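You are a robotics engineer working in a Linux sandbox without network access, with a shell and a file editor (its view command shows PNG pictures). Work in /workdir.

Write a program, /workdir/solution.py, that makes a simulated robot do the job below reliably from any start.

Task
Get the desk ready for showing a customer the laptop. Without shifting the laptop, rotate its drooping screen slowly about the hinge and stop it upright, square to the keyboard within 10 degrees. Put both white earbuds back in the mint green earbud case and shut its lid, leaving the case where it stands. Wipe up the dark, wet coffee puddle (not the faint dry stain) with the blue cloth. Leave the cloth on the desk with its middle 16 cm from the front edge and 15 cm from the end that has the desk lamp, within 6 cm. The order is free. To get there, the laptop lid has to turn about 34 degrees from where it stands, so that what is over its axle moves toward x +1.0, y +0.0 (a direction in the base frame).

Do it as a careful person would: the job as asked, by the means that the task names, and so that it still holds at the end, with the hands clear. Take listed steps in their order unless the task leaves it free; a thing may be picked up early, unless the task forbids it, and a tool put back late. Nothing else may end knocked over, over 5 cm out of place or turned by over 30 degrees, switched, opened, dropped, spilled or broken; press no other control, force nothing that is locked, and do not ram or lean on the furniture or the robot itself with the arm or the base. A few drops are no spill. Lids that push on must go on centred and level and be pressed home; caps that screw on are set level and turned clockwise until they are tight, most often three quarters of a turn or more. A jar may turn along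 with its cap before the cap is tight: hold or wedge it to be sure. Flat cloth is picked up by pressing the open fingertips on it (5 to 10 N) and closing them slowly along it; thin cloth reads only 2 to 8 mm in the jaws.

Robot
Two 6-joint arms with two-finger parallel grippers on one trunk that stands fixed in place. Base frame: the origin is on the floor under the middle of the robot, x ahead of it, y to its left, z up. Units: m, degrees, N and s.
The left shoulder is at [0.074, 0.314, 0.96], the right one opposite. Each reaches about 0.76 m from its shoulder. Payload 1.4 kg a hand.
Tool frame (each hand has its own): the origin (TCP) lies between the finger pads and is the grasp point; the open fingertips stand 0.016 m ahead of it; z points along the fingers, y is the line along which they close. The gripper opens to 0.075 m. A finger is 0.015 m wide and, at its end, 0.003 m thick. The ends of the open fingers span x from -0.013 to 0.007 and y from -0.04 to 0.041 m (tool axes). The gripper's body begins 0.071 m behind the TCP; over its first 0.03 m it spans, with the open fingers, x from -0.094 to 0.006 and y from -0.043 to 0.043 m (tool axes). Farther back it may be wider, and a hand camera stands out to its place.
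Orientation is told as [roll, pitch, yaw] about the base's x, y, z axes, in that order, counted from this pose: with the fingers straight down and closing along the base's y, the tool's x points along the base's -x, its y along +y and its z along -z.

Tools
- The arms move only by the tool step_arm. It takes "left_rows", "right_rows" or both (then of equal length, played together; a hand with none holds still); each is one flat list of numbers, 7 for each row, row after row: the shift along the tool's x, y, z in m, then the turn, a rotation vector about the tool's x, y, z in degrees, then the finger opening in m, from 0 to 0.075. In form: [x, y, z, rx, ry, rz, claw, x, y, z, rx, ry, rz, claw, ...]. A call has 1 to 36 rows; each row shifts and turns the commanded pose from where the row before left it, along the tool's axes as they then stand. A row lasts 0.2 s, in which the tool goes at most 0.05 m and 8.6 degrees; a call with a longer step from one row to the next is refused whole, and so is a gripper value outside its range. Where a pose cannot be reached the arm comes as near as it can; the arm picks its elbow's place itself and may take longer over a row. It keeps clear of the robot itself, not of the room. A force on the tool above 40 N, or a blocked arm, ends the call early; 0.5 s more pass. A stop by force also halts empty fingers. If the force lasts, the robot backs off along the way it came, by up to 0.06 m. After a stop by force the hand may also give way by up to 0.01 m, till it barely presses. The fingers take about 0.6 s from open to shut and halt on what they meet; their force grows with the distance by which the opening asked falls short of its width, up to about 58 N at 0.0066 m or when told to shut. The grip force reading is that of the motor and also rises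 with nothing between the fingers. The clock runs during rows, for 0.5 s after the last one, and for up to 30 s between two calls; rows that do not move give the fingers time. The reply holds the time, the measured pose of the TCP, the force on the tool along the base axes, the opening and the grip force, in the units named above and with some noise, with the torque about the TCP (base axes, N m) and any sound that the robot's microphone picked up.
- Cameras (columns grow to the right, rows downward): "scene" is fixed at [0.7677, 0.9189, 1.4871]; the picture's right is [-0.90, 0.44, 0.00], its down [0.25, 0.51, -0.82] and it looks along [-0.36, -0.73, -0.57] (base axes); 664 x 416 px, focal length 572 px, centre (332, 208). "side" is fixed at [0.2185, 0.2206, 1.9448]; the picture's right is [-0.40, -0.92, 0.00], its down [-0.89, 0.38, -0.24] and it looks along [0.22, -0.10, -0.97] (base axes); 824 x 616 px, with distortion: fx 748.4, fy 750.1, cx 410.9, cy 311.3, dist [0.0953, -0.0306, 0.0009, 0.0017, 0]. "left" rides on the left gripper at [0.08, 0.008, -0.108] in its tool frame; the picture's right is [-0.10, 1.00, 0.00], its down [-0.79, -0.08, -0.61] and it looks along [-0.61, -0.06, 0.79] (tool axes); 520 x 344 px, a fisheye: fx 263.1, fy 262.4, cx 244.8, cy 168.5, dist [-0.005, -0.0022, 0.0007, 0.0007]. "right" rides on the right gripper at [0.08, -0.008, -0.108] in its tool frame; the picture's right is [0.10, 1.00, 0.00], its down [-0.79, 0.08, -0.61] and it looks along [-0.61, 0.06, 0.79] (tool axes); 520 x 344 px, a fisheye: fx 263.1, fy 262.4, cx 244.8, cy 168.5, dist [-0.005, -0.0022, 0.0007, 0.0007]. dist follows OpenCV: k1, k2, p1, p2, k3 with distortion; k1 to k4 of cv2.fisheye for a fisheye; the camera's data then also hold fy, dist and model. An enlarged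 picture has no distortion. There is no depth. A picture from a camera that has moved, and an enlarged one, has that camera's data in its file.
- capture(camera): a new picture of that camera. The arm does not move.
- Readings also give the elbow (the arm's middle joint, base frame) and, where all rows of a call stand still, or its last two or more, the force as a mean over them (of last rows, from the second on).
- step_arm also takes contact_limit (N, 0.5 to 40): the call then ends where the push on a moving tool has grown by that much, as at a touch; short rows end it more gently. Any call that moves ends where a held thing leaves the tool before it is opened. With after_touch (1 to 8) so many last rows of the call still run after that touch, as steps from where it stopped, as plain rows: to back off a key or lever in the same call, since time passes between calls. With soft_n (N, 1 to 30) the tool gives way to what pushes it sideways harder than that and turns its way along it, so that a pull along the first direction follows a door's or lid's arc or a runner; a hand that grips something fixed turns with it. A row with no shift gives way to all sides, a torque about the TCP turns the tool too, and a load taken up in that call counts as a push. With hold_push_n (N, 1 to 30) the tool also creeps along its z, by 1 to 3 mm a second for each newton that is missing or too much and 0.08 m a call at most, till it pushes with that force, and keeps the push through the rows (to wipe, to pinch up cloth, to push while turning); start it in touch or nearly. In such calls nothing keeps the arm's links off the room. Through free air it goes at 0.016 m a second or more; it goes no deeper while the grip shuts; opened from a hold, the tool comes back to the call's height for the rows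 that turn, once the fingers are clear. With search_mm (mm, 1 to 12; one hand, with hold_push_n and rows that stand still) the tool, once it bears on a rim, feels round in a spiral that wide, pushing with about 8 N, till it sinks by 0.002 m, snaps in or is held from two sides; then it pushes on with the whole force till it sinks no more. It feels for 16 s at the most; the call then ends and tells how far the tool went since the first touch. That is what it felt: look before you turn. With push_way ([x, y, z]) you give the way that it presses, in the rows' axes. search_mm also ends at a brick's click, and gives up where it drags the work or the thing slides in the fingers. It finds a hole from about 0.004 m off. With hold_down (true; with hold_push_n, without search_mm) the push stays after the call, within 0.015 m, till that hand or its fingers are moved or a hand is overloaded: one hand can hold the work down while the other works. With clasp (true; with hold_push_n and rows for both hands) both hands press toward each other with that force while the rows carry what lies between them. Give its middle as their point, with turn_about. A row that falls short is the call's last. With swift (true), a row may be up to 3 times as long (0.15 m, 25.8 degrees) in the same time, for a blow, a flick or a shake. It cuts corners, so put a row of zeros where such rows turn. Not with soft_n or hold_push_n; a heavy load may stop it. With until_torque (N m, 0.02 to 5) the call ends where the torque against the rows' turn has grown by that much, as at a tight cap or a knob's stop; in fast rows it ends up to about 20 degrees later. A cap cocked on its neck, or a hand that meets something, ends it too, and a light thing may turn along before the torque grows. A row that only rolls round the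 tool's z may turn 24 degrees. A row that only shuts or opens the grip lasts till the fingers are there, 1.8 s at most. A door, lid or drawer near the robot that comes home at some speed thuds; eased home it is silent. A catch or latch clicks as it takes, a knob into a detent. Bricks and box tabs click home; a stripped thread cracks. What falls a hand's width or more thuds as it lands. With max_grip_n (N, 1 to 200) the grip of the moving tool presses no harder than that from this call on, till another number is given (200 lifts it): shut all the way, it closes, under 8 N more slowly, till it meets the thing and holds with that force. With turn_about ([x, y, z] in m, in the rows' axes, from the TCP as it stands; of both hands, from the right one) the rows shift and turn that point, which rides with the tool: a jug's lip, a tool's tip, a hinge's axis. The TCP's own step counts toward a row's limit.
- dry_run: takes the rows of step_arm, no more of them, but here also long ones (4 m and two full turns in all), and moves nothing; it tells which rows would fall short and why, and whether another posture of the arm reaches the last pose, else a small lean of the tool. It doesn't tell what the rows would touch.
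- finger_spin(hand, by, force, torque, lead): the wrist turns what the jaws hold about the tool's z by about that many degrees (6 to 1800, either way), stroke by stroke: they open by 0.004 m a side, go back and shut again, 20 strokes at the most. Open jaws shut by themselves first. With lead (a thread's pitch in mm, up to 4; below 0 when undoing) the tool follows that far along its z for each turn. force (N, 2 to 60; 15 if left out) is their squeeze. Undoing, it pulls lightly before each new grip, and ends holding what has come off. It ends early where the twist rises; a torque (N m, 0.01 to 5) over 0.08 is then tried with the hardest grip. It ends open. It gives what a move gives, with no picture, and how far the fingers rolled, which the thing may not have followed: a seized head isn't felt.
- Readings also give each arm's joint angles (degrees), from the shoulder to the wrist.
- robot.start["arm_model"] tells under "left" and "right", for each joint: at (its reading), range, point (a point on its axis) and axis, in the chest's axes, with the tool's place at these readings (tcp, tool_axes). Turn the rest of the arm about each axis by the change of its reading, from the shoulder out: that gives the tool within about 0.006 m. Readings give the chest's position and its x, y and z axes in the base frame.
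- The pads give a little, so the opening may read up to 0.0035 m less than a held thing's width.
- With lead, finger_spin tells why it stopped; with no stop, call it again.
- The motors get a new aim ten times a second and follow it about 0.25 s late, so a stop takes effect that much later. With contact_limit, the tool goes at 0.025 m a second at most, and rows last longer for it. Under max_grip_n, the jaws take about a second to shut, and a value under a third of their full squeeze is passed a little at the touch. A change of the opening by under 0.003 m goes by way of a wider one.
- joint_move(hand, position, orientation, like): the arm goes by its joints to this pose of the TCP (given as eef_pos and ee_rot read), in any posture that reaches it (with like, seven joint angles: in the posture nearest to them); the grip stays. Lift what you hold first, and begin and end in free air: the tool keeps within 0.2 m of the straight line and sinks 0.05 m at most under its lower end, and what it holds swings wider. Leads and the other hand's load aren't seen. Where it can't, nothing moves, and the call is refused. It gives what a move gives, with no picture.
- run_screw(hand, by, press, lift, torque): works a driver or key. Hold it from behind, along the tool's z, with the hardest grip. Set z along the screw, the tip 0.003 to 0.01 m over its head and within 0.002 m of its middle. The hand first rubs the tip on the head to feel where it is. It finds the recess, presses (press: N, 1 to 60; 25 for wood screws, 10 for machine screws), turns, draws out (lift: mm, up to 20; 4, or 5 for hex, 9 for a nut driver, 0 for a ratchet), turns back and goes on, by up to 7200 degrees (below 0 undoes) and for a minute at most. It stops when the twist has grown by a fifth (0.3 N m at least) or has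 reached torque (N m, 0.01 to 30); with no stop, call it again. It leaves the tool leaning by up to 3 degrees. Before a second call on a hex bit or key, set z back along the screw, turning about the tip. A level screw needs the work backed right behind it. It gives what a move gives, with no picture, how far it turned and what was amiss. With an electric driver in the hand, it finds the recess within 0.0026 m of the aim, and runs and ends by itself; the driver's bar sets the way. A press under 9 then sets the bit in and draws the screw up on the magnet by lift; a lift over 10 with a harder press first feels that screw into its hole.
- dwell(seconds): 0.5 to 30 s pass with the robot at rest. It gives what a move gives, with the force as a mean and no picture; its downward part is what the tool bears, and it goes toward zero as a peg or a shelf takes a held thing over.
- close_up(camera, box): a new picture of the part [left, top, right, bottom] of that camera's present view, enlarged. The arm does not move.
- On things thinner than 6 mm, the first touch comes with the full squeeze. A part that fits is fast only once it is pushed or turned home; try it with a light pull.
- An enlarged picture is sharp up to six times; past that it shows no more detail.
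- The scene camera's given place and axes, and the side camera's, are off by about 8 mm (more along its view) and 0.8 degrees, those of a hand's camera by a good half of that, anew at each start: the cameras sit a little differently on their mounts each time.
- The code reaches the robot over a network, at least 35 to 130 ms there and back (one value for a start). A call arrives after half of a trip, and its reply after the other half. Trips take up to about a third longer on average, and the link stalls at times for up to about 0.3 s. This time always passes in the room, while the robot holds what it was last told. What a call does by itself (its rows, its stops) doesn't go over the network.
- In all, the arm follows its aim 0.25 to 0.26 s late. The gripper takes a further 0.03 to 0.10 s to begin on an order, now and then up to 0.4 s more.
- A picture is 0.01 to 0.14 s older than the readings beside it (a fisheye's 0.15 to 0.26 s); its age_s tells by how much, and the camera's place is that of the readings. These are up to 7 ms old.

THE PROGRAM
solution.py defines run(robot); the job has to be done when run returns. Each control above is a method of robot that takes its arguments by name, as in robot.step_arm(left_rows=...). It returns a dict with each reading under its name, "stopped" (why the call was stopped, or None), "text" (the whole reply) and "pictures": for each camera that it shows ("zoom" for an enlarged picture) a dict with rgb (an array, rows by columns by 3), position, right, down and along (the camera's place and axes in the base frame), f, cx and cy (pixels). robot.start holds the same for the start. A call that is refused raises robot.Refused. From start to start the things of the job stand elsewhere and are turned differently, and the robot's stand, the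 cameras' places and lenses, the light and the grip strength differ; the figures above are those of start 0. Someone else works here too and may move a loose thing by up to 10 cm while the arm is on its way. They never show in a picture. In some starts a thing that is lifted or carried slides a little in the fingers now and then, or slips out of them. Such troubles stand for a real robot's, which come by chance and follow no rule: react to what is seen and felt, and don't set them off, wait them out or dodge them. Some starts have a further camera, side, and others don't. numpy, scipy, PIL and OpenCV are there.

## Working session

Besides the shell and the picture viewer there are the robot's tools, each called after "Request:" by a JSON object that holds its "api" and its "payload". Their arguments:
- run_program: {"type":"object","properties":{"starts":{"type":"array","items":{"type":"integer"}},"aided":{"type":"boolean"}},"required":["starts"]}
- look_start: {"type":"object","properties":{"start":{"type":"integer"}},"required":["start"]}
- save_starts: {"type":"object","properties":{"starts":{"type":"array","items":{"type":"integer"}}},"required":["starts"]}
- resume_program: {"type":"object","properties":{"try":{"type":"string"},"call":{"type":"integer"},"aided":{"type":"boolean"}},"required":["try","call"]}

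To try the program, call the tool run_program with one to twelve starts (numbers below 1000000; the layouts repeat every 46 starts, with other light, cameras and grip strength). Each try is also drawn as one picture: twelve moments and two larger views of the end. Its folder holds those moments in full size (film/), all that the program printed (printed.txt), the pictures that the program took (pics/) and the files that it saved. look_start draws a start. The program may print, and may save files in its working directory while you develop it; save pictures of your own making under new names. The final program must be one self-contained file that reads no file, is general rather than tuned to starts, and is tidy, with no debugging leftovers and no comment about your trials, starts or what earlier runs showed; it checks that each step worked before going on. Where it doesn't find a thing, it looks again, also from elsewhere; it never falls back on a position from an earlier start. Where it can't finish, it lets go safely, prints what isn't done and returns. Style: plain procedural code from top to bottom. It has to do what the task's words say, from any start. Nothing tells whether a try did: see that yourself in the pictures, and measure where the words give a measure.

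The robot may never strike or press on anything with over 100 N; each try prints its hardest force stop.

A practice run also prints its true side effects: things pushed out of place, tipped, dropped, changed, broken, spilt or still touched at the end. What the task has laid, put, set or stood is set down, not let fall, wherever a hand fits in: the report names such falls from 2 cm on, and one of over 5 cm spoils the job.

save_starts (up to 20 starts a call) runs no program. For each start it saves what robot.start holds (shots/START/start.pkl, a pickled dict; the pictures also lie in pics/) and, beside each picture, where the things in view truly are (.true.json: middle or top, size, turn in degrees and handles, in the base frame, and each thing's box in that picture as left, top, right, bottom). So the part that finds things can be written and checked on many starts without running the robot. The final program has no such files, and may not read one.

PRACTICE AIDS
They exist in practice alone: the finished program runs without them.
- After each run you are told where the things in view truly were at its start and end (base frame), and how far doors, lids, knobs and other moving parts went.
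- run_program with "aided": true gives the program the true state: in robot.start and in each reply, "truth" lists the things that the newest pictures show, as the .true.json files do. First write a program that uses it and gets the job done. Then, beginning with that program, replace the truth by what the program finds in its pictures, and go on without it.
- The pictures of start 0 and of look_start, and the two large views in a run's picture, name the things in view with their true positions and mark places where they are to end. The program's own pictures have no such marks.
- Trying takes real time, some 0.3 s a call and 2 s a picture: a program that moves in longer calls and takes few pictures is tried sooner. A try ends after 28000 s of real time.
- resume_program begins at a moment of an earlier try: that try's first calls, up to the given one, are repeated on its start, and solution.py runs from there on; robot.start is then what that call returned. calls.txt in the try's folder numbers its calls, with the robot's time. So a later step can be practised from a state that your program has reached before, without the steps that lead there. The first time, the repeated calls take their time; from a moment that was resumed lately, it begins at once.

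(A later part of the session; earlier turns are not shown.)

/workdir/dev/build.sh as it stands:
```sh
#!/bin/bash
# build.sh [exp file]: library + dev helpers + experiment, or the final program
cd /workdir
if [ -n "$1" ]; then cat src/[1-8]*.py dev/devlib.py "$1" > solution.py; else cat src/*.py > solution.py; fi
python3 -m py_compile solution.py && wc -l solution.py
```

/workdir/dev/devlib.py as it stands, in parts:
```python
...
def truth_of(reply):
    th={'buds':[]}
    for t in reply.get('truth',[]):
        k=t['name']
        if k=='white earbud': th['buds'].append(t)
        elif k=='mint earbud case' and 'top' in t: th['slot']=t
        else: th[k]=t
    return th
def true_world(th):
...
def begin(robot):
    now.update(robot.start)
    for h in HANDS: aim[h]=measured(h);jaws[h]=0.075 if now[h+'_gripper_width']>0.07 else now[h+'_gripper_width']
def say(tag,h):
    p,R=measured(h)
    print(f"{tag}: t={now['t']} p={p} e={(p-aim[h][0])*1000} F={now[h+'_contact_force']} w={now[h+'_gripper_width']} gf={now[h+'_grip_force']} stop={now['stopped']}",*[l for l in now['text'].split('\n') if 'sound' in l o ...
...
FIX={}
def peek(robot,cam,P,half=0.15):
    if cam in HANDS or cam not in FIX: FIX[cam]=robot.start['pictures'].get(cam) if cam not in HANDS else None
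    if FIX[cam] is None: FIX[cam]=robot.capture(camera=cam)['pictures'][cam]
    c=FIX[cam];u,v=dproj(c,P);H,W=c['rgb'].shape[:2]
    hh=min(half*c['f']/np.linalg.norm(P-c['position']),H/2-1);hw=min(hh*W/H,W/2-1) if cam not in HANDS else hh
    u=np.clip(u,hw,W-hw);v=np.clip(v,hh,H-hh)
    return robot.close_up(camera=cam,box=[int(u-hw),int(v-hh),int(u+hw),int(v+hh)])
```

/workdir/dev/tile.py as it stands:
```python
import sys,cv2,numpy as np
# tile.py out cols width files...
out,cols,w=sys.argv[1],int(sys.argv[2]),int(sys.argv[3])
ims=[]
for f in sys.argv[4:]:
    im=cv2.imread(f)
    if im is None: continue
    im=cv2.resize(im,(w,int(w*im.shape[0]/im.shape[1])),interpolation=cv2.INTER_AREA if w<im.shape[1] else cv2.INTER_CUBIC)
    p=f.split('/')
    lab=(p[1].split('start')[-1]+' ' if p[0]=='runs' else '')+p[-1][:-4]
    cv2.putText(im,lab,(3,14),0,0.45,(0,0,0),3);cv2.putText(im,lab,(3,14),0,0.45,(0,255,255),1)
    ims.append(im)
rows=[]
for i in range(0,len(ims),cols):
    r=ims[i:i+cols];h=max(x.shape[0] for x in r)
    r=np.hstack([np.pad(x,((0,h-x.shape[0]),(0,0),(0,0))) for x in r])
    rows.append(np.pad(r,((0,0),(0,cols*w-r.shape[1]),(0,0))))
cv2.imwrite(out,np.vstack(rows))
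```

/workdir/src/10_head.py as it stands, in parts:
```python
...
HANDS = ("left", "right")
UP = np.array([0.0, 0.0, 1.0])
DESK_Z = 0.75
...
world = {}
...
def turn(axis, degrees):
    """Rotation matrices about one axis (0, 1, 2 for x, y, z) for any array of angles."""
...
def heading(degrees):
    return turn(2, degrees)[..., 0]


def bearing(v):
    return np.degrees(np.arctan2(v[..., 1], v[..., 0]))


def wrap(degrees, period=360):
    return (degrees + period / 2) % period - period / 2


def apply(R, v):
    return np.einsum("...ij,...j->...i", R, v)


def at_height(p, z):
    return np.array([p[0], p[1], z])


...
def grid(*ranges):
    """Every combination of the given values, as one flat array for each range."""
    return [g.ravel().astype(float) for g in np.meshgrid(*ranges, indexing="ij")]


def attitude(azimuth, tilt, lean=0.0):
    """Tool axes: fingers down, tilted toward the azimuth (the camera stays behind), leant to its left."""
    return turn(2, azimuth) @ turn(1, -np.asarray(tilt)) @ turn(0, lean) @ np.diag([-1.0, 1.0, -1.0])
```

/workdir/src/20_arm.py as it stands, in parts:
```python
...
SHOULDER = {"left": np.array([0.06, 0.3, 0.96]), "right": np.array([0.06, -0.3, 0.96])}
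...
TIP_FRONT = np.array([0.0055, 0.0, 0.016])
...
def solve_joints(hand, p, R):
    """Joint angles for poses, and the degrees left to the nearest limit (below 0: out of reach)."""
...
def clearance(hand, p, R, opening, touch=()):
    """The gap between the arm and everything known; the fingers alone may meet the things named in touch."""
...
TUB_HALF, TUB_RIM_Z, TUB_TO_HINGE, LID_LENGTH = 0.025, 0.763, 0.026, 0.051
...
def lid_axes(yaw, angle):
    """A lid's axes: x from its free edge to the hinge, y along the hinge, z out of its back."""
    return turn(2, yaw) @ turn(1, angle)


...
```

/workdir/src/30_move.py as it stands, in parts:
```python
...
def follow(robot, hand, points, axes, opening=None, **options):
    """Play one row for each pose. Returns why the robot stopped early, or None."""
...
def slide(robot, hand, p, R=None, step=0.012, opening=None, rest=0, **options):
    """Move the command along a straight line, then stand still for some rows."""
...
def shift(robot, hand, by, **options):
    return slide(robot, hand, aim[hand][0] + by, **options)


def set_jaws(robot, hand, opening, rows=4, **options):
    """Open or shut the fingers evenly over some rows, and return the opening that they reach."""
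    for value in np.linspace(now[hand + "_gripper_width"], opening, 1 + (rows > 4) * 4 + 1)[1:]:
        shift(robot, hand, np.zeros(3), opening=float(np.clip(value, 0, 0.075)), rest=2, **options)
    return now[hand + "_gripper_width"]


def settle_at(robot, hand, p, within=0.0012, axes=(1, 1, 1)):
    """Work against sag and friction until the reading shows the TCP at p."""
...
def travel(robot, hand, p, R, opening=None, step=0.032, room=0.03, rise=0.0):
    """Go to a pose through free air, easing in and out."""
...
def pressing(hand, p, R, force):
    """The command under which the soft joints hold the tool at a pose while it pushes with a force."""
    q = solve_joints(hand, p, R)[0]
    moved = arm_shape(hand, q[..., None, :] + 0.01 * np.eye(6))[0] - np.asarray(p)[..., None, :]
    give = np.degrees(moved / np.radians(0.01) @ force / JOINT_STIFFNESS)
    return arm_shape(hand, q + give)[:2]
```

Request:
{"api": "run_program", "payload": {"starts": [39], "aided": true}}

```text
start 39: the program ran to its end; ended at 48 s after 30 calls; force stops 0; side effects: cloth was laid on the spill, not wiped over it; picture: runs/009_start39/film.png
truly, at the start (base frame, m): laptop lid middle [0.455, 0.4, 0.844], turned to 55.9 degrees (shut 0.0, open 115.0); white earbud middle [0.369, 0.018, 0.755], turned -141.0 degrees; mint earbud case top [0.412, -0.055, 0.752], turned 113.0 degrees; white earbud middle [0.48, 0.035, 0.755], turned -149.0 degrees; mint earbud case lid middle [0.371, -0.072, 0.785], turned to 110.5 degrees (shut 0.0, open 125.0); folded blue wiping cloth middle [0.64, -0.035, 0.753], its own corners [[0.553, 0.029, 0.751], [0.553, 0.022, 0.753], [0.557, 0.024, 0.754], [0.561, 0.027, 0.756]], 27% lying open; desk front corner top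 [0.4, -0.1, 0.75], turned -90.0 degrees; laptop control key middle [0.402, 0.512, 0.765], slid to -0.0 (shut 0.0, open 0.001); laptop shift key middle [0.419, 0.504, 0.765], slid to -0.0 (shut 0.0, open 0.001); laptop caps key middle [0.437, 0.508, 0.765], slid to -0.0 (shut 0.0, open 0.001); laptop tab key middle [0.454, 0.511, 0.765], slid to -0.0 (shut 0.0, open 0.001); kitchen scale tare button middle [0.583, -0.299, 0.769], slid to -0.0 (shut 0.0, open 0.002); laptop q key middle [0.454, 0.491, 0.765], slid to -0.0 (shut 0.0, open 0.001); laptop backtick key middle [0.472, 0.516, 0.765], slid to -0.0 (shut 0.0, open 0.001); laptop space key middle [0.402, 0.412, 0.765], slid to -0.0 (shut 0.0, open 0.001); laptop one key middle [0.472, 0.501, 0.765], slid to -0.0 (shut 0.0, open 0.001)
truly, at the end (base frame, m): laptop lid middle [0.455, 0.4, 0.844], turned to 55.9 degrees (shut 0.0, open 115.0); white earbud middle [0.369, 0.018, 0.755], turned -141.0 degrees; mint earbud case top [0.412, -0.055, 0.752], turned 113.0 degrees; white earbud middle [0.48, 0.035, 0.755], turned -149.0 degrees; mint earbud case lid middle [0.371, -0.072, 0.785], turned to 110.5 degrees (shut 0.0, open 125.0); folded blue wiping cloth middle [0.431, -0.231, 0.765], its own corners [[0.354, -0.235, 0.751], [0.36, -0.241, 0.753], [0.361, -0.238, 0.752], [0.366, -0.22, 0.751]], 13% lying open; desk front corner top [0.4, -0.1, 0.75], turned -90.0 degrees; laptop control key middle [0.402, 0.512, 0.765], slid to -0.0 (shut 0.0, open 0.001); laptop sys key middle [0.402, 0.478, 0.765], slid to -0.0 (shut 0.0, open 0.001); laptop shift key middle [0.419, 0.504, 0.765], slid to -0.0 (shut 0.0, open 0.001); mint earbud case middle [0.415, -0.054, 0.757], turned 113.0 degrees; laptop alt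 key middle [0.402, 0.462, 0.765], slid to -0.0 (shut 0.0, open 0.001); laptop z key middle [0.419, 0.478, 0.765], slid to -0.0 (shut 0.0, open 0.001); laptop caps key middle [0.437, 0.508, 0.765], slid to -0.0 (shut 0.0, open 0.001); kitchen scale tare button middle [0.583, -0.299, 0.769], slid to -0.0 (shut 0.0, open 0.002); laptop x key middle [0.419, 0.462, 0.765], slid to -0.0 (shut 0.0, open 0.001)
truly, parts that move: laptop lid turns from 0 (shut) to 115 (open) degrees: 55.9 at the start, 55.9 to 55.9 on the way, 55.9 at the end; mint earbud case lid turns from 0 (shut) to 125 (open) degrees: 110.5 at the start, 110.5 to 110.5 on the way, 110.5 at the end; laptop control key slides from 0 (shut) to 1 (open) mm: -0 at the start, -0 to -0 on the way, -0 at the end; laptop shift key slides from 0 (shut) to 1 (open) mm: -0 at the start, -0 to -0 on the way, -0 at the end; laptop caps key slides from 0 (shut) to 1 (open) mm: -0 at the start, -0 to -0 on the way, -0 at the end; laptop tab key slides from 0 (shut) to 1 (open) mm: -0 at the start, -0 to -0 on the way, -0 at the end; kitchen scale tare button slides from 0 (shut) to 2 (open) mm: -0 at the start, -0 to -0 on the way, -0 at the end; laptop q key slides from 0 (shut) to 1 (open) mm: -0 at the start, -0 to -0 on the way, -0 at the end
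down: t=5.3 p=[ 0.6276 -0.0418  0.7847] e=[ 6.261   1.7261 14.7057] F=[2.7, 0.8, 2.5] w=0.0751 gf=0.0 stop=None
push: t=7.9 p=[ 0.6265 -0.0407  0.7804] e=[40.2987 18.882  58.4543] F=[4.8, 1.1, 8.2] w=0.0751 gf=0.0 stop=None
[0.7, -39.6, 23.9]
shut: t=15.6 p=[ 0.6258 -0.0413  0.7801] e=[39.5987 18.282  58.1543] F=[-0.3, -0.7, 8.6] w=0.0049 gf=50.2 stop=None
rel: t=17.8 p=[ 0.6288 -0.0403  0.7846] e=[ 7.461   3.2261 14.6057] F=[9.0, 4.0, 1.5] w=0.0049 gf=50.4 stop=None
up: t=21.1 p=[ 0.5927 -0.0577  0.906 ] e=[ -1.3522  -1.7066 -13.9943] F=[3.6, 0.2, -2.5] w=0.0049 gf=49.9 stop=None
{'name': 'folded blue wiping cloth', 'centre': [0.401, 0.161, 0.867], 'corners': [[0.469, 0.191, 0.867], [0.433, 0.224, 0.814], [0.34, 0.139, 0.83], [0.361, 0.093, 0.896]], 'top_z': 0.927, 'own_corners': [[0.343, 0.119, 0.818], [0.344, 0.124, 0.827], [0.344, 0.129, 0.828], [0.34, 0.139, 0.83]], 'lies_open': 0.1}
low: t=28.9 p=[0.3788 0.1739 0.7883] e=[ 9.6076 13.123  32.3208] F=[1.0, 1.7, 8.6] w=0.0049 gf=50.1 stop=None
wipe: t=30.9 p=[0.3458 0.1435 0.789 ] e=[25.6287 32.1466 29.7588] F=[5.1, 5.8, 3.3] w=0.0049 gf=49.9 stop=None
wipe: t=32.8 p=[0.3714 0.1658 0.787 ] e=[ 2.2076  5.023  31.0208] F=[-9.0, -11.1, 8.4] w=0.0049 gf=50.3 stop=None
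[ 0.42 -0.22  0.75] {'name': 'folded blue wiping cloth', 'centre': [0.431, -0.231, 0.765], 'corners': [[0.51, -0.236, 0.76], [0.378, -0.187, 0.776], [0.35, -0.241, 0.767], [0.461, -0.302, 0.75]], 'top_z': 0.793, 'own_corners': [[0.354, -0.235, 0.751], [0.36, -0.241, 0.753], [0.361, -0.238, 0.752], [0.366, -0.22, 0.751]], 'lies_open': 0.13}
```

```bash
cd /workdir; P=runs/009_start39/pics; python3 dev/tile.py view/a.png 3 520 $(ls $P/*.png | grep -v /000_)
```

```text
(no output)
```

View /workdir/view/a.png

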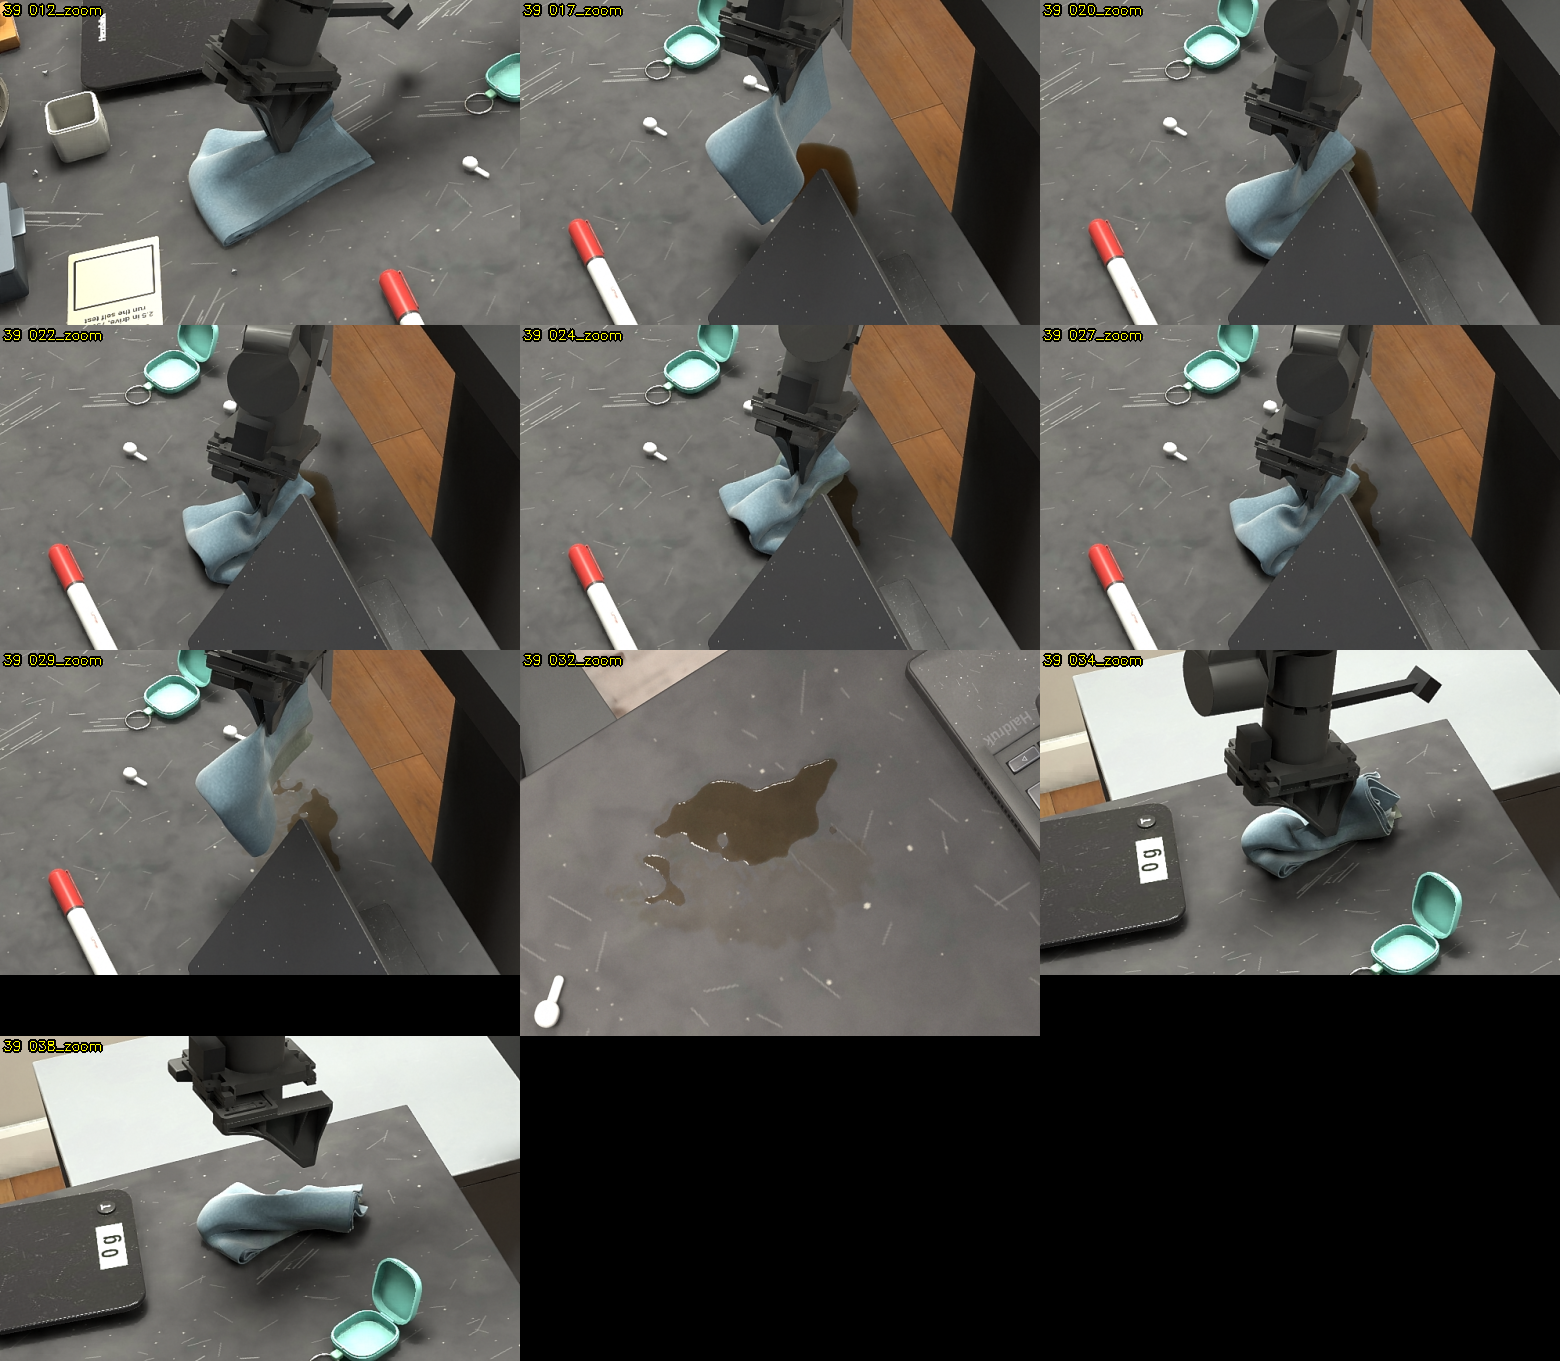

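```bash
cd /workdir; cat > dev/e_cloth.py <<'E'
def run(robot):
    begin(robot);th=truth_of(robot.start);world.update(true_world(th))
    h='right';c=np.array(th['folded blue wiping cloth']['centre'])
    D=world['desk'];desk=lambda x,y,z=0: D['at']+turn(2,D['yaw'])@[x,y,z]
    az=bearing(c-SHOULDER[h]);R=attitude(az,38)
    g=at_height(c-heading(az)*0.015,0.754);p=g-R@TIP_FRONT
    travel(robot,h,p+0.03*UP,R)
    slide(robot,h,*pressing(h,p,R,-7*UP),step=0.008,rest=2)
    for w in np.linspace(0.075,0,6)[1:]: shift(robot,h,np.zeros(3),opening=float(w),rest=1)
    slide(robot,h,p,R)
    shift(robot,h,0.15*UP-0.03*heading(az))
    R=attitude(10,32,10);pud=desk(0.105,0.53)
    print(solve_joints(h,pud+0.03*UP,R))
    for k in range(3):
        travel(robot,h,pud+0.16*UP,R)
        p=pud+0.012*UP-R@TIP_FRONT
        slide(robot,h,*pressing(h,p,R,-5*UP),rest=5);say('low',h);peek(robot,'scene',pud+0.02*UP,0.12)
        a=np.arange(0,720,20.);rad=0.03*np.minimum(1,np.minimum(a+20,720-a)/120)
        P,Rs=zip(*[pressing(h,p+r*heading(x),R,-5*UP+3*heading(x+90)) for x,r in zip(a,rad)])
        t=time.time();follow(robot,h,P[:18],Rs[:18]);say('half',h);follow(robot,h,P[18:],Rs[18:]);say('end',h);print(time.time()-t)
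        slide(robot,h,p+0.14*UP,R);peek(robot,'scene',pud+0.06*UP,0.12)
        travel(robot,h,desk(0.16,0.25,0.16),attitude(10,15));peek(robot,'side',pud,0.09)
    R=attitude(10,15);a=desk(0.16,0.15)
    travel(robot,h,a+0.16*UP,R)
    slide(robot,h,a+0.035*UP,R)
    set_jaws(robot,h,0.06)
    slide(robot,h,a+0.12*UP,R);r=peek(robot,'scene',a+0.05*UP,0.15)
E
dev/build.sh dev/e_cloth.py
```

```text
379 solution.py
```

Request:
{"api": "run_program", "payload": {"starts": [39], "aided": true}}

```text
start 39: the program ran to its end; ended at 99 s after 41 calls; force stops 0; side effects: none; picture: runs/010_start39/film.png
truly, at the start (base frame, m): laptop lid middle [0.455, 0.4, 0.844], turned to 55.9 degrees (shut 0.0, open 115.0); white earbud middle [0.369, 0.018, 0.755], turned -141.0 degrees; mint earbud case top [0.412, -0.055, 0.752], turned 113.0 degrees; white earbud middle [0.48, 0.035, 0.755], turned -149.0 degrees; mint earbud case lid middle [0.371, -0.072, 0.785], turned to 110.5 degrees (shut 0.0, open 125.0); folded blue wiping cloth middle [0.64, -0.035, 0.753], its own corners [[0.553, 0.029, 0.751], [0.553, 0.022, 0.753], [0.557, 0.024, 0.754], [0.561, 0.027, 0.756]], 27% lying open; desk front corner top [0.4, -0.1, 0.75], turned -90.0 degrees; laptop control key middle [0.402, 0.512, 0.765], slid to -0.0 (shut 0.0, open 0.001); laptop shift key middle [0.419, 0.504, 0.765], slid to -0.0 (shut 0.0, open 0.001); laptop caps key middle [0.437, 0.508, 0.765], slid to -0.0 (shut 0.0, open 0.001); laptop tab key middle [0.454, 0.511, 0.765], slid to -0.0 (shut 0.0, open 0.001); kitchen scale tare button middle [0.583, -0.299, 0.769], slid to -0.0 (shut 0.0, open 0.002); laptop q key middle [0.454, 0.491, 0.765], slid to -0.0 (shut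 0.0, open 0.001); laptop backtick key middle [0.472, 0.516, 0.765], slid to -0.0 (shut 0.0, open 0.001); laptop space key middle [0.402, 0.412, 0.765], slid to -0.0 (shut 0.0, open 0.001); laptop one key middle [0.472, 0.501, 0.765], slid to -0.0 (shut 0.0, open 0.001)
truly, at the end (base frame, m): laptop lid middle [0.455, 0.4, 0.844], turned to 55.9 degrees (shut 0.0, open 115.0); white earbud middle [0.369, 0.018, 0.755], turned -141.0 degrees; mint earbud case top [0.412, -0.055, 0.752], turned 113.0 degrees; white earbud middle [0.48, 0.035, 0.755], turned -149.0 degrees; mint earbud case lid middle [0.371, -0.072, 0.785], turned to 110.5 degrees (shut 0.0, open 125.0); folded blue wiping cloth middle [0.435, -0.229, 0.767], its own corners [[0.363, -0.234, 0.751], [0.367, -0.215, 0.751], [0.371, -0.204, 0.751], [0.372, -0.203, 0.752]], 13% lying open; desk front corner top [0.4, -0.1, 0.75], turned -90.0 degrees; laptop control key middle [0.402, 0.512, 0.765], slid to -0.0 (shut 0.0, open 0.001); laptop sys key middle [0.402, 0.478, 0.765], slid to -0.0 (shut 0.0, open 0.001); laptop shift key middle [0.419, 0.504, 0.765], slid to -0.0 (shut 0.0, open 0.001); laptop alt key middle [0.402, 0.462, 0.765], slid to -0.0 (shut 0.0, open 0.001); mint earbud case middle [0.415, -0.054, 0.757], turned 113.0 degrees; laptop z key middle [0.419, 0.478, 0.765], slid to -0.0 (shut 0.0, open 0.001); laptop caps key middle [0.437, 0.508, 0.765], slid to -0.0 (shut 0.0, open 0.001); kitchen scale tare button middle [0.583, -0.299, 0.769], slid to -0.0 (shut 0.0, open 0.002); laptop x key middle [0.419, 0.462, 0.765], slid to -0.0 (shut 0.0, open 0.001)
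truly, parts that move: laptop lid turns from 0 (shut) to 115 (open) degrees: 55.9 at the start, 55.9 to 55.9 on the way, 55.9 at the end; mint earbud case lid turns from 0 (shut) to 125 (open) degrees: 110.5 at the start, 110.5 to 110.5 on the way, 110.5 at the end; laptop control key slides from 0 (shut) to 1 (open) mm: -0 at the start, -0 to -0 on the way, -0 at the end; laptop shift key slides from 0 (shut) to 1 (open) mm: -0 at the start, -0 to -0 on the way, -0 at the end; laptop caps key slides from 0 (shut) to 1 (open) mm: -0 at the start, -0 to -0 on the way, -0 at the end; laptop tab key slides from 0 (shut) to 1 (open) mm: -0 at the start, -0 to -0 on the way, -0 at the end; kitchen scale tare button slides from 0 (shut) to 2 (open) mm: -0 at the start, -0 to -0 on the way, -0 at the end; laptop q key slides from 0 (shut) to 1 (open) mm: -0 at the start, -0 to -0 on the way, -0 at the end
(array([ 58.2939,  53.851 ,  61.8224,  20.8421, -15.9072,  41.173 ]), np.float64(47.7793722946454))
low: t=28.5 p=[0.3546 0.1477 0.7886] e=[ 6.2875 10.8034 37.0277] F=[-4.0, -5.4, 10.8] w=0.0055 gf=35.8 stop=None
half: t=32.9 p=[0.388  0.1524 0.7865] e=[ 5.527   4.458  23.4814] F=[-2.3, -3.0, 5.6] w=0.0055 gf=35.5 stop=None
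end: t=37.1 p=[0.374  0.1575 0.786 ] e=[14.1436  1.1813 22.2791] F=[-3.5, -8.0, 5.8] w=0.0055 gf=35.7 stop=None
70.01315569877625
low: t=51.6 p=[0.355  0.1488 0.7888] e=[ 6.6875 11.9034 37.2277] F=[-2.3, -3.8, 10.5] w=0.0055 gf=35.1 stop=None
half: t=56.0 p=[0.3852 0.1517 0.7867] e=[ 2.727   3.758  23.6814] F=[-5.2, -7.5, 6.2] w=0.0055 gf=36.1 stop=None
end: t=60.3 p=[0.3741 0.1576 0.7862] e=[14.2436  1.2813 22.4791] F=[-2.8, -8.5, 5.1] w=0.0055 gf=36.0 stop=None
53.81701111793518
low: t=74.8 p=[0.3543 0.1484 0.7886] e=[ 5.9875 11.5034 37.0277] F=[-2.5, -1.7, 10.8] w=0.0055 gf=35.6 stop=None
half: t=79.1 p=[0.3893 0.1538 0.786 ] e=[ 6.827   5.858  22.9814] F=[-3.7, -6.9, 6.0] w=0.0055 gf=35.3 stop=None
end: t=83.4 p=[0.3736 0.1568 0.7862] e=[13.7436  0.4813 22.4791] F=[-2.4, -6.8, 4.9] w=0.0055 gf=35.4 stop=None
54.15082263946533
```

```bash
cd /workdir; cat > dev/last.sh <<'E'
#!/bin/bash
# last.sh [cols] [width]: sheet of the newest run's own pictures
cd /workdir; P=$(ls -d runs/* | sort | tail -1)/pics; python3 dev/tile.py view/a.png ${1:-3} ${2:-500} $(ls $P/*.png | grep -v /000_ | grep "${3:-png}")
E
chmod +x dev/last.sh; dev/last.sh
```

```text
(no output)
```

View /workdir/view/a.png

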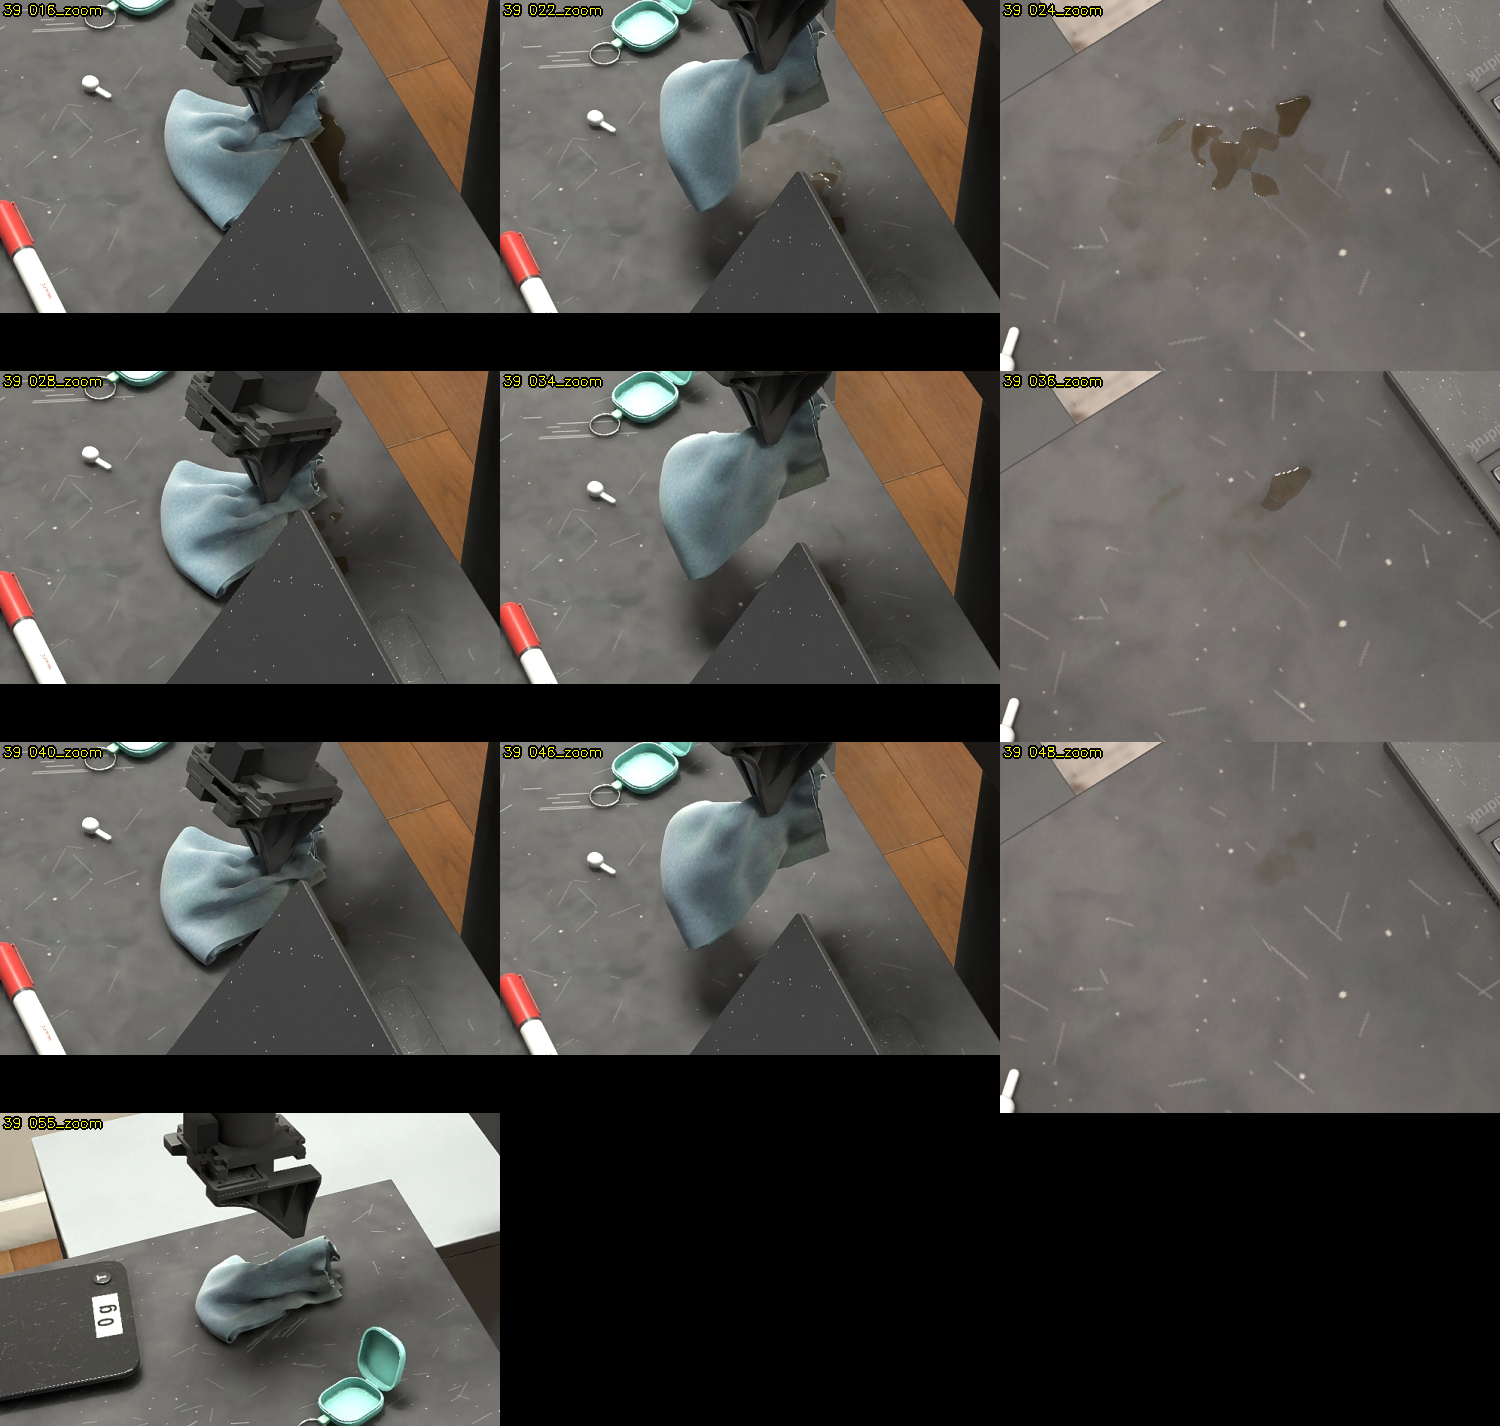

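```bash
cd /workdir
cat > dev/e_hard.py <<'E'
def do_laptop(robot):
    L=world['laptop'];best=None
    angles=np.linspace(L['angle']-11,90,24)
    for h in HANDS:
        side,T,phi,s=grid([1,-1],np.arange(15,46,5),np.arange(-30,31,10),np.arange(-0.06,0.061,0.03))
        R=turn(2,L['yaw'])@turn(1,-T)@attitude(90*side,phi)
        finger=np.stack([np.full_like(side,0.0005),0.0375*side,np.full_like(side,0.016)],-1)
        tip=L['at']+apply(lid_axes(L['yaw'],angles)[:,None],np.stack([np.full_like(s,-0.160),s,0*s],-1))
        p=tip-apply(R,finger)
        ok=solve_joints(h,p,R)[1].min(0)>3
        cost=np.where(ok,((T-30)/15)**2+(phi/20)**2+(s/0.04)**2,99);k=cost.argmin()
        if best is None or cost[k]<best[0]: best=(cost[k],h,p[:,k],R[k],side[k],T[k],phi[k],s[k])
    _,h,P,R=best[:4];print('laptop',h,best[0],best[4:])
    out=-lid_axes(L['yaw'],L['angle'])[:,0]
    travel(robot,h,P[3]+0.06*out,R,0.075);robot.capture(camera=h)
    slide(robot,h,P[3],step=0.008);say('in',h);robot.capture(camera=h);peek(robot,'scene',P[0],0.15)
    for a,b in((4,12),(12,24)):
        follow(robot,h,P[a:b],[R]*(b-a));say('push',h)
    robot.capture(camera=h);r=peek(robot,'side',L['at'],0.2);print(truth_of(r).get('laptop lid'))
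    L['angle']=90
    shift(robot,h,-0.02*heading(L['yaw']));shift(robot,h,0.05*UP-0.02*heading(L['yaw']))
    park(robot,h)
def park(robot,h):
    s=1 if h=='left' else -1
    travel(robot,h,np.array([0.25,0.52*s,0.93]),attitude(50*s,5))
def run(robot):
    begin(robot);th=truth_of(robot.start);world.update(true_world(th))
    do_laptop(robot)
    C=world['case']
    for n in range(2):
        b=world['buds'][0];best=None
        for h in HANDS:
            flip,off,tilt,lean=grid([0,180],[-20,-10,0,10,20],np.arange(-25,41,5),np.arange(-15,16,5))
            R=attitude(b['yaw']+flip+off,tilt,lean);az=b['yaw']+flip+off
            p=at_height(b['at'],DESK_Z+0.0005)-heading(az)*(0.005-tilt*0.0001)[:,None]-apply(R,TIP_FRONT)
            ok=(solve_joints(h,p,R)[1]>1)&(clearance(h,p,R,0.032,('desk',0))>0.004)
            cost=np.where(ok,(off/15)**2+((tilt-12)/18)**2+(lean/7)**2,99);k=cost.argmin()
            if best is None or cost[k]<best[0]: best=(cost[k],h,p[k],R[k],az[k],tilt[k],flip[k])
        _,h,p,R,az,tl,flip=best;print('bud',h,az,tl,flip)
        travel(robot,h,p+0.03*UP,R,0.032);settle_at(robot,h,p+0.03*UP,0.002);say('hover',h)
        FIX[h]=robot.capture(camera=h)['pictures'][h]
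        box=[int(FIX[h]['cx']-70),70,int(FIX[h]['cx']+70),210]
        snap=lambda: robot.close_up(camera=h,box=box)
        snap()
        slide(robot,h,*pressing(h,p,R,-3*UP),step=0.008,rest=1);say('touch',h);print('  want',p);snap()
        shift(robot,h,np.zeros(3),opening=0.0,rest=6,max_grip_n=12);say('grip',h);snap()
        held=R.T@(b['at']-p);stem=R.T@heading(b['yaw']);world['buds'].pop(0)
        slide(robot,h,p+0.025*UP,R,step=0.008);say('lift',h);snap()
        az2,tilt,lean=grid(C['yaw']+np.arange(0,360,15),np.arange(-25,41,5),np.arange(-10,11,5))
        R=attitude(az2,tilt,lean)
        s=apply(R,stem);s[:,2]=0;side=np.cross(UP,s)
        if n: side=np.where((side@first)[:,None]>0,-side,side)
        p=at_height(C['at'],0.763+0.004)-0.007*s+0.007*side-apply(R,held)
        ok=(solve_joints(h,p,R)[1]>1)&(clearance(h,p,R,0.02,('tub',))>0.008)
        cost=np.where(ok,((tilt-tl)/15)**2+(lean/7)**2+(wrap(az2-C['yaw'])/120)**2+(n*(1-np.abs(side@first))*10 if n else 0),99);k=cost.argmin()
        p,R,first=p[k],R[k],side[k];print('place',cost[k],az2[k]-C['yaw'],tilt[k],lean[k])
        travel(robot,h,p+0.02*UP,R,room=0.02);settle_at(robot,h,p+0.02*UP,0.002);snap()
        slide(robot,h,p+0.003*UP,step=0.005);settle_at(robot,h,p);say('place',h);snap()
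        shift(robot,h,np.zeros(3),opening=0.02,rest=3);snap()
        shift(robot,h,0.04*UP,step=0.008);snap()
        if n==0: park(robot,h)
    hinge=C['at']+heading(C['yaw'])*TUB_TO_HINGE
    angles=np.linspace(135,5,27);A=lid_axes(C['yaw'],angles)
    tip=hinge+A@[-0.037,0,0.012]
    az,tilt=grid(C['yaw']+np.arange(0,360,15),np.arange(0,41,5));R=attitude(az,tilt)
    p=tip[:,None]-apply(R,[0.002,0,0.016])
    ok=solve_joints(h,p,R)[1].min(0)>2
    gap=clearance(h,p[0],R,0.0);k=np.where(ok,gap,-1).argmax();R=R[k];p=p[:,k];print('close',az[k]-C['yaw'],tilt[k],gap[k])
    travel(robot,h,p[0]+0.04*UP,R,0.0,room=0.02);slide(robot,h,p[0],step=0.008);settle_at(robot,h,p[0],0.002);peek(robot,'scene',hinge,0.07)
    for a,b in((1,9),(9,15),(15,21),(21,27)):
        follow(robot,h,p[a:b],[R]*(b-a));say('lid',h);r=peek(robot,'scene',hinge,0.07);print(angles[b-1],truth_of(r).get('mint earbud case lid',{}).get('now'))
    slide(robot,h,*pressing(h,p[-1]-0.003*UP,R,-4*UP),step=0.005,rest=2);say('press',h)
    slide(robot,h,p[-1]+0.04*UP,R,step=0.008);snap();park(robot,h);peek(robot,'scene',hinge,0.07);peek(robot,'side',hinge,0.07)
E
dev/build.sh dev/e_hard.py
```

```text
425 solution.py
```

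Request:
{"api": "run_program", "payload": {"starts": [8], "aided": true}}

```text
start 8: the program ran to its end; ended at 124 s after 83 calls; force stops 0; side effects: earbud case was pushed out of place; picture: runs/011_start8/film.png
truly, at the start (base frame, m): laptop lid middle [0.505, 0.4, 0.844], turned to 55.9 degrees (shut 0.0, open 115.0); white earbud middle [0.404, -0.077, 0.755], turned -17.0 degrees; mint earbud case top [0.503, -0.025, 0.752], turned 105.0 degrees; white earbud middle [0.556, 0.109, 0.755], turned -62.0 degrees; mint earbud case lid middle [0.46, -0.037, 0.785], turned to 110.5 degrees (shut 0.0, open 125.0); folded blue wiping cloth middle [0.69, -0.035, 0.753], its own corners [[0.603, 0.029, 0.751], [0.603, 0.022, 0.753], [0.607, 0.024, 0.754], [0.611, 0.027, 0.756]], 27% lying open; desk front corner top [0.45, -0.1, 0.75], turned -90.0 degrees; laptop control key middle [0.452, 0.512, 0.765], slid to -0.0 (shut 0.0, open 0.001); laptop fn key middle [0.452, 0.495, 0.765], slid to -0.0 (shut 0.0, open 0.001); laptop sys key middle [0.452, 0.478, 0.765], slid to -0.0 (shut 0.0, open 0.001); laptop shift key middle [0.469, 0.504, 0.765], slid to -0.0 (shut 0.0, open 0.001); laptop alt key middle [0.452, 0.462, 0.765], slid to -0.0 (shut 0.0, open 0.001); laptop z key middle [0.469, 0.478, 0.765], slid to -0.0 (shut 0.0, open 0.001); laptop caps key middle [0.487, 0.508, 0.765], slid to -0.0 (shut 0.0, open 0.001); laptop x key middle [0.469, 0.462, 0.765], slid to -0.0 (shut 0.0, open 0.001); laptop a key middle [0.487, 0.486, 0.765], slid to -0.0 (shut 0.0, open 0.001)
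truly, at the end (base frame, m): laptop lid middle [0.545, 0.4, 0.858], turned to 82.9 degrees (shut 0.0, open 115.0); white earbud middle [0.577, 0.013, 0.759], turned 30.0 degrees; mint earbud case top [0.594, 0.008, 0.755], turned 102.0 degrees; white earbud middle [0.577, -0.002, 0.758], turned -158.0 degrees; mint earbud case lid middle [0.543, -0.003, 0.777], turned to 125.0 degrees (shut 0.0, open 125.0); folded blue wiping cloth middle [0.69, -0.035, 0.753], its own corners [[0.603, 0.029, 0.751], [0.603, 0.022, 0.752], [0.607, 0.024, 0.754], [0.611, 0.027, 0.755]], 27% lying open; desk front corner top [0.45, -0.1, 0.75], turned -90.0 degrees; laptop control key middle [0.452, 0.512, 0.765], slid to -0.0 (shut 0.0, open 0.001); laptop fn key middle [0.452, 0.495, 0.765], slid to -0.0 (shut 0.0, open 0.001); laptop sys key middle [0.452, 0.478, 0.765], slid to -0.0 (shut 0.0, open 0.001); laptop alt key middle [0.452, 0.462, 0.765], slid to -0.0 (shut 0.0, open 0.001); kitchen scale tare button middle [0.633, -0.299, 0.769], slid to -0.0 (shut 0.0, open 0.002); laptop shift key middle [0.469, 0.504, 0.765], slid to -0.0 (shut 0.0, open 0.001); laptop z key middle [0.469, 0.478, 0.765], slid to -0.0 (shut 0.0, open 0.001); laptop x key middle [0.469, 0.462, 0.765], slid to -0.0 (shut 0.0, open 0.001); laptop space key middle [0.452, 0.412, 0.765], slid to -0.0 (shut 0.0, open 0.001)
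truly, parts that move: laptop lid turns from 0 (shut) to 115 (open) degrees: 55.9 at the start, 55.9 to 82.9 on the way, 82.9 at the end; mint earbud case lid turns from 0 (shut) to 125 (open) degrees: 110.5 at the start, 110.5 to 125 on the way, 125 at the end; laptop control key slides from 0 (shut) to 1 (open) mm: -0 at the start, -0 to -0 on the way, -0 at the end; laptop fn key slides from 0 (shut) to 1 (open) mm: -0 at the start, -0 to -0 on the way, -0 at the end; laptop sys key slides from 0 (shut) to 1 (open) mm: -0 at the start, -0 to -0 on the way, -0 at the end; laptop shift key slides from 0 (shut) to 1 (open) mm: -0 at the start, -0 to -0 on the way, -0 at the end; laptop alt key slides from 0 (shut) to 1 (open) mm: -0 at the start, -0 to -0 on the way, -0 at the end; laptop z key slides from 0 (shut) to 1 (open) mm: -0 at the start, -0 to -0 on the way, -0 at the end
6.8 p=[0.4755 0.4016 0.9262] e=[-1.8136  1.1     2.6332] F=[-0.4, 1.3, 1.7] w=0.075 gf=0.1 stop=None
push: t=9.1 p=[0.4957 0.401  0.9338] e=[-18.8982   0.5    -12.5021] F=[-8.3, -0.6, -2.7] w=0.075 gf=0.4 stop=None
push: t=12.1 p=[0.5623 0.4005 0.9561] e=[-16.176    0.      -3.5064] F=[-9.2, -1.0, -1.0] w=0.075 gf=0.1 stop=None
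{'name': 'laptop lid', 'centre': [0.544, 0.4, 0.858], 'handles': [[0.532, 0.4, 0.948]], 'moves': 'turns', 'axis': [0.0, 1.0, 0.0], 'pivot': [0.554, 0.4, 0.767], 'now': 82.1, 'shut_open': [0.0, 115.0]}
bud left -107.0 10.0 0.0
hover: t=28.5 p=[ 0.4062 -0.0688  0.7989] e=[0.6559 1.492  1.0364] F=[-4.3, 4.5, -0.4] w=0.0316 gf=0.0 stop=None
touch: t=30.6 p=[ 0.4041 -0.0662  0.7712] e=[ 2.0731 -2.4616 15.0279] F=[2.5, -2.0, 3.5] w=0.0316 gf=0.1 stop=None
  want [ 0.4067 -0.068   0.7672]
grip: t=35.0 p=[ 0.4097 -0.0687  0.771 ] e=[ 7.6731 -4.9616 14.8279] F=[-4.7, 4.1, 3.7] w=0.0112 gf=8.9 stop=None
lift: t=36.6 p=[ 0.4039 -0.0643  0.7844] e=[-2.8372  3.7471 -7.812 ] F=[-2.6, 4.1, -2.5] w=0.0112 gf=9.2 stop=None
place 1.1111111111111112 120.0 15.0 0.0
place: t=52.2 p=[ 0.5028 -0.0144  0.7826] e=[10.2848 -6.4661 32.9257] F=[3.9, -1.8, 9.1] w=0.0112 gf=9.5 stop=None
bud left 28.0 15.0 180.0
hover: t=72.0 p=[0.5611 0.1124 0.7983] e=[0.0924 0.7374 0.9217] F=[10.8, -3.4, -1.3] w=0.0322 gf=0.0 stop=None
touch: t=74.1 p=[0.5587 0.1122 0.7701] e=[ 4.7717 -2.1075 15.2064] F=[7.2, -2.4, 3.3] w=0.0322 gf=0.1 stop=None
  want [0.561  0.1117 0.7674]
grip: t=77.5 p=[0.5609 0.1107 0.7698] e=[ 6.9717 -3.6075 14.9064] F=[7.5, -2.8, 2.7] w=0.011 gf=20.5 stop=None
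lift: t=79.2 p=[0.5617 0.1117 0.7938] e=[0.6924 0.0374 1.4217] F=[0.0, 0.3, -0.1] w=0.011 gf=20.4 stop=None
place 1.7006321132507973 120.0 20.0 -5.0
place: t=93.5 p=[ 0.5021 -0.0327  0.7803] e=[ 8.1666 -6.6313 23.6286] F=[4.4, -4.1, 5.4] w=0.011 gf=20.2 stop=None
close 180.0 40.0 0.0014768588916895548
lid: t=106.8 p=[ 0.4551 -0.0404  0.8181] e=[ 0.1994 -2.1439  5.7444] F=[-4.4, 3.8, 0.8] w=0.0 gf=10.5 stop=None
95.0 123.0
lid: t=108.6 p=[ 0.4741 -0.0367  0.8252] e=[-0.0475 -3.6566 10.0529] F=[-5.5, 4.1, -0.5] w=0.0 gf=11.1 stop=None
65.0 124.0
lid: t=110.5 p=[ 0.4906 -0.0298  0.8167] e=[-1.563  -1.6358  9.1056] F=[-4.3, 4.0, 0.9] w=0.0 gf=10.6 stop=None
35.0 125.0
lid: t=112.3 p=[ 0.5025 -0.0253  0.8017] e=[-1.6198 -0.3741  9.9786] F=[-5.4, 4.6, 1.8] w=0.0 gf=10.5 stop=None
5.0 125.0
press: t=114.7 p=[ 0.4939 -0.022   0.7807] e=[ 3.5627 -4.8889 13.1128] F=[-0.6, -1.5, 1.8] w=0.0 gf=11.3 stop=None
```

```bash
cd /workdir; dev/last.sh 6 330
```

```text
(no output)
```

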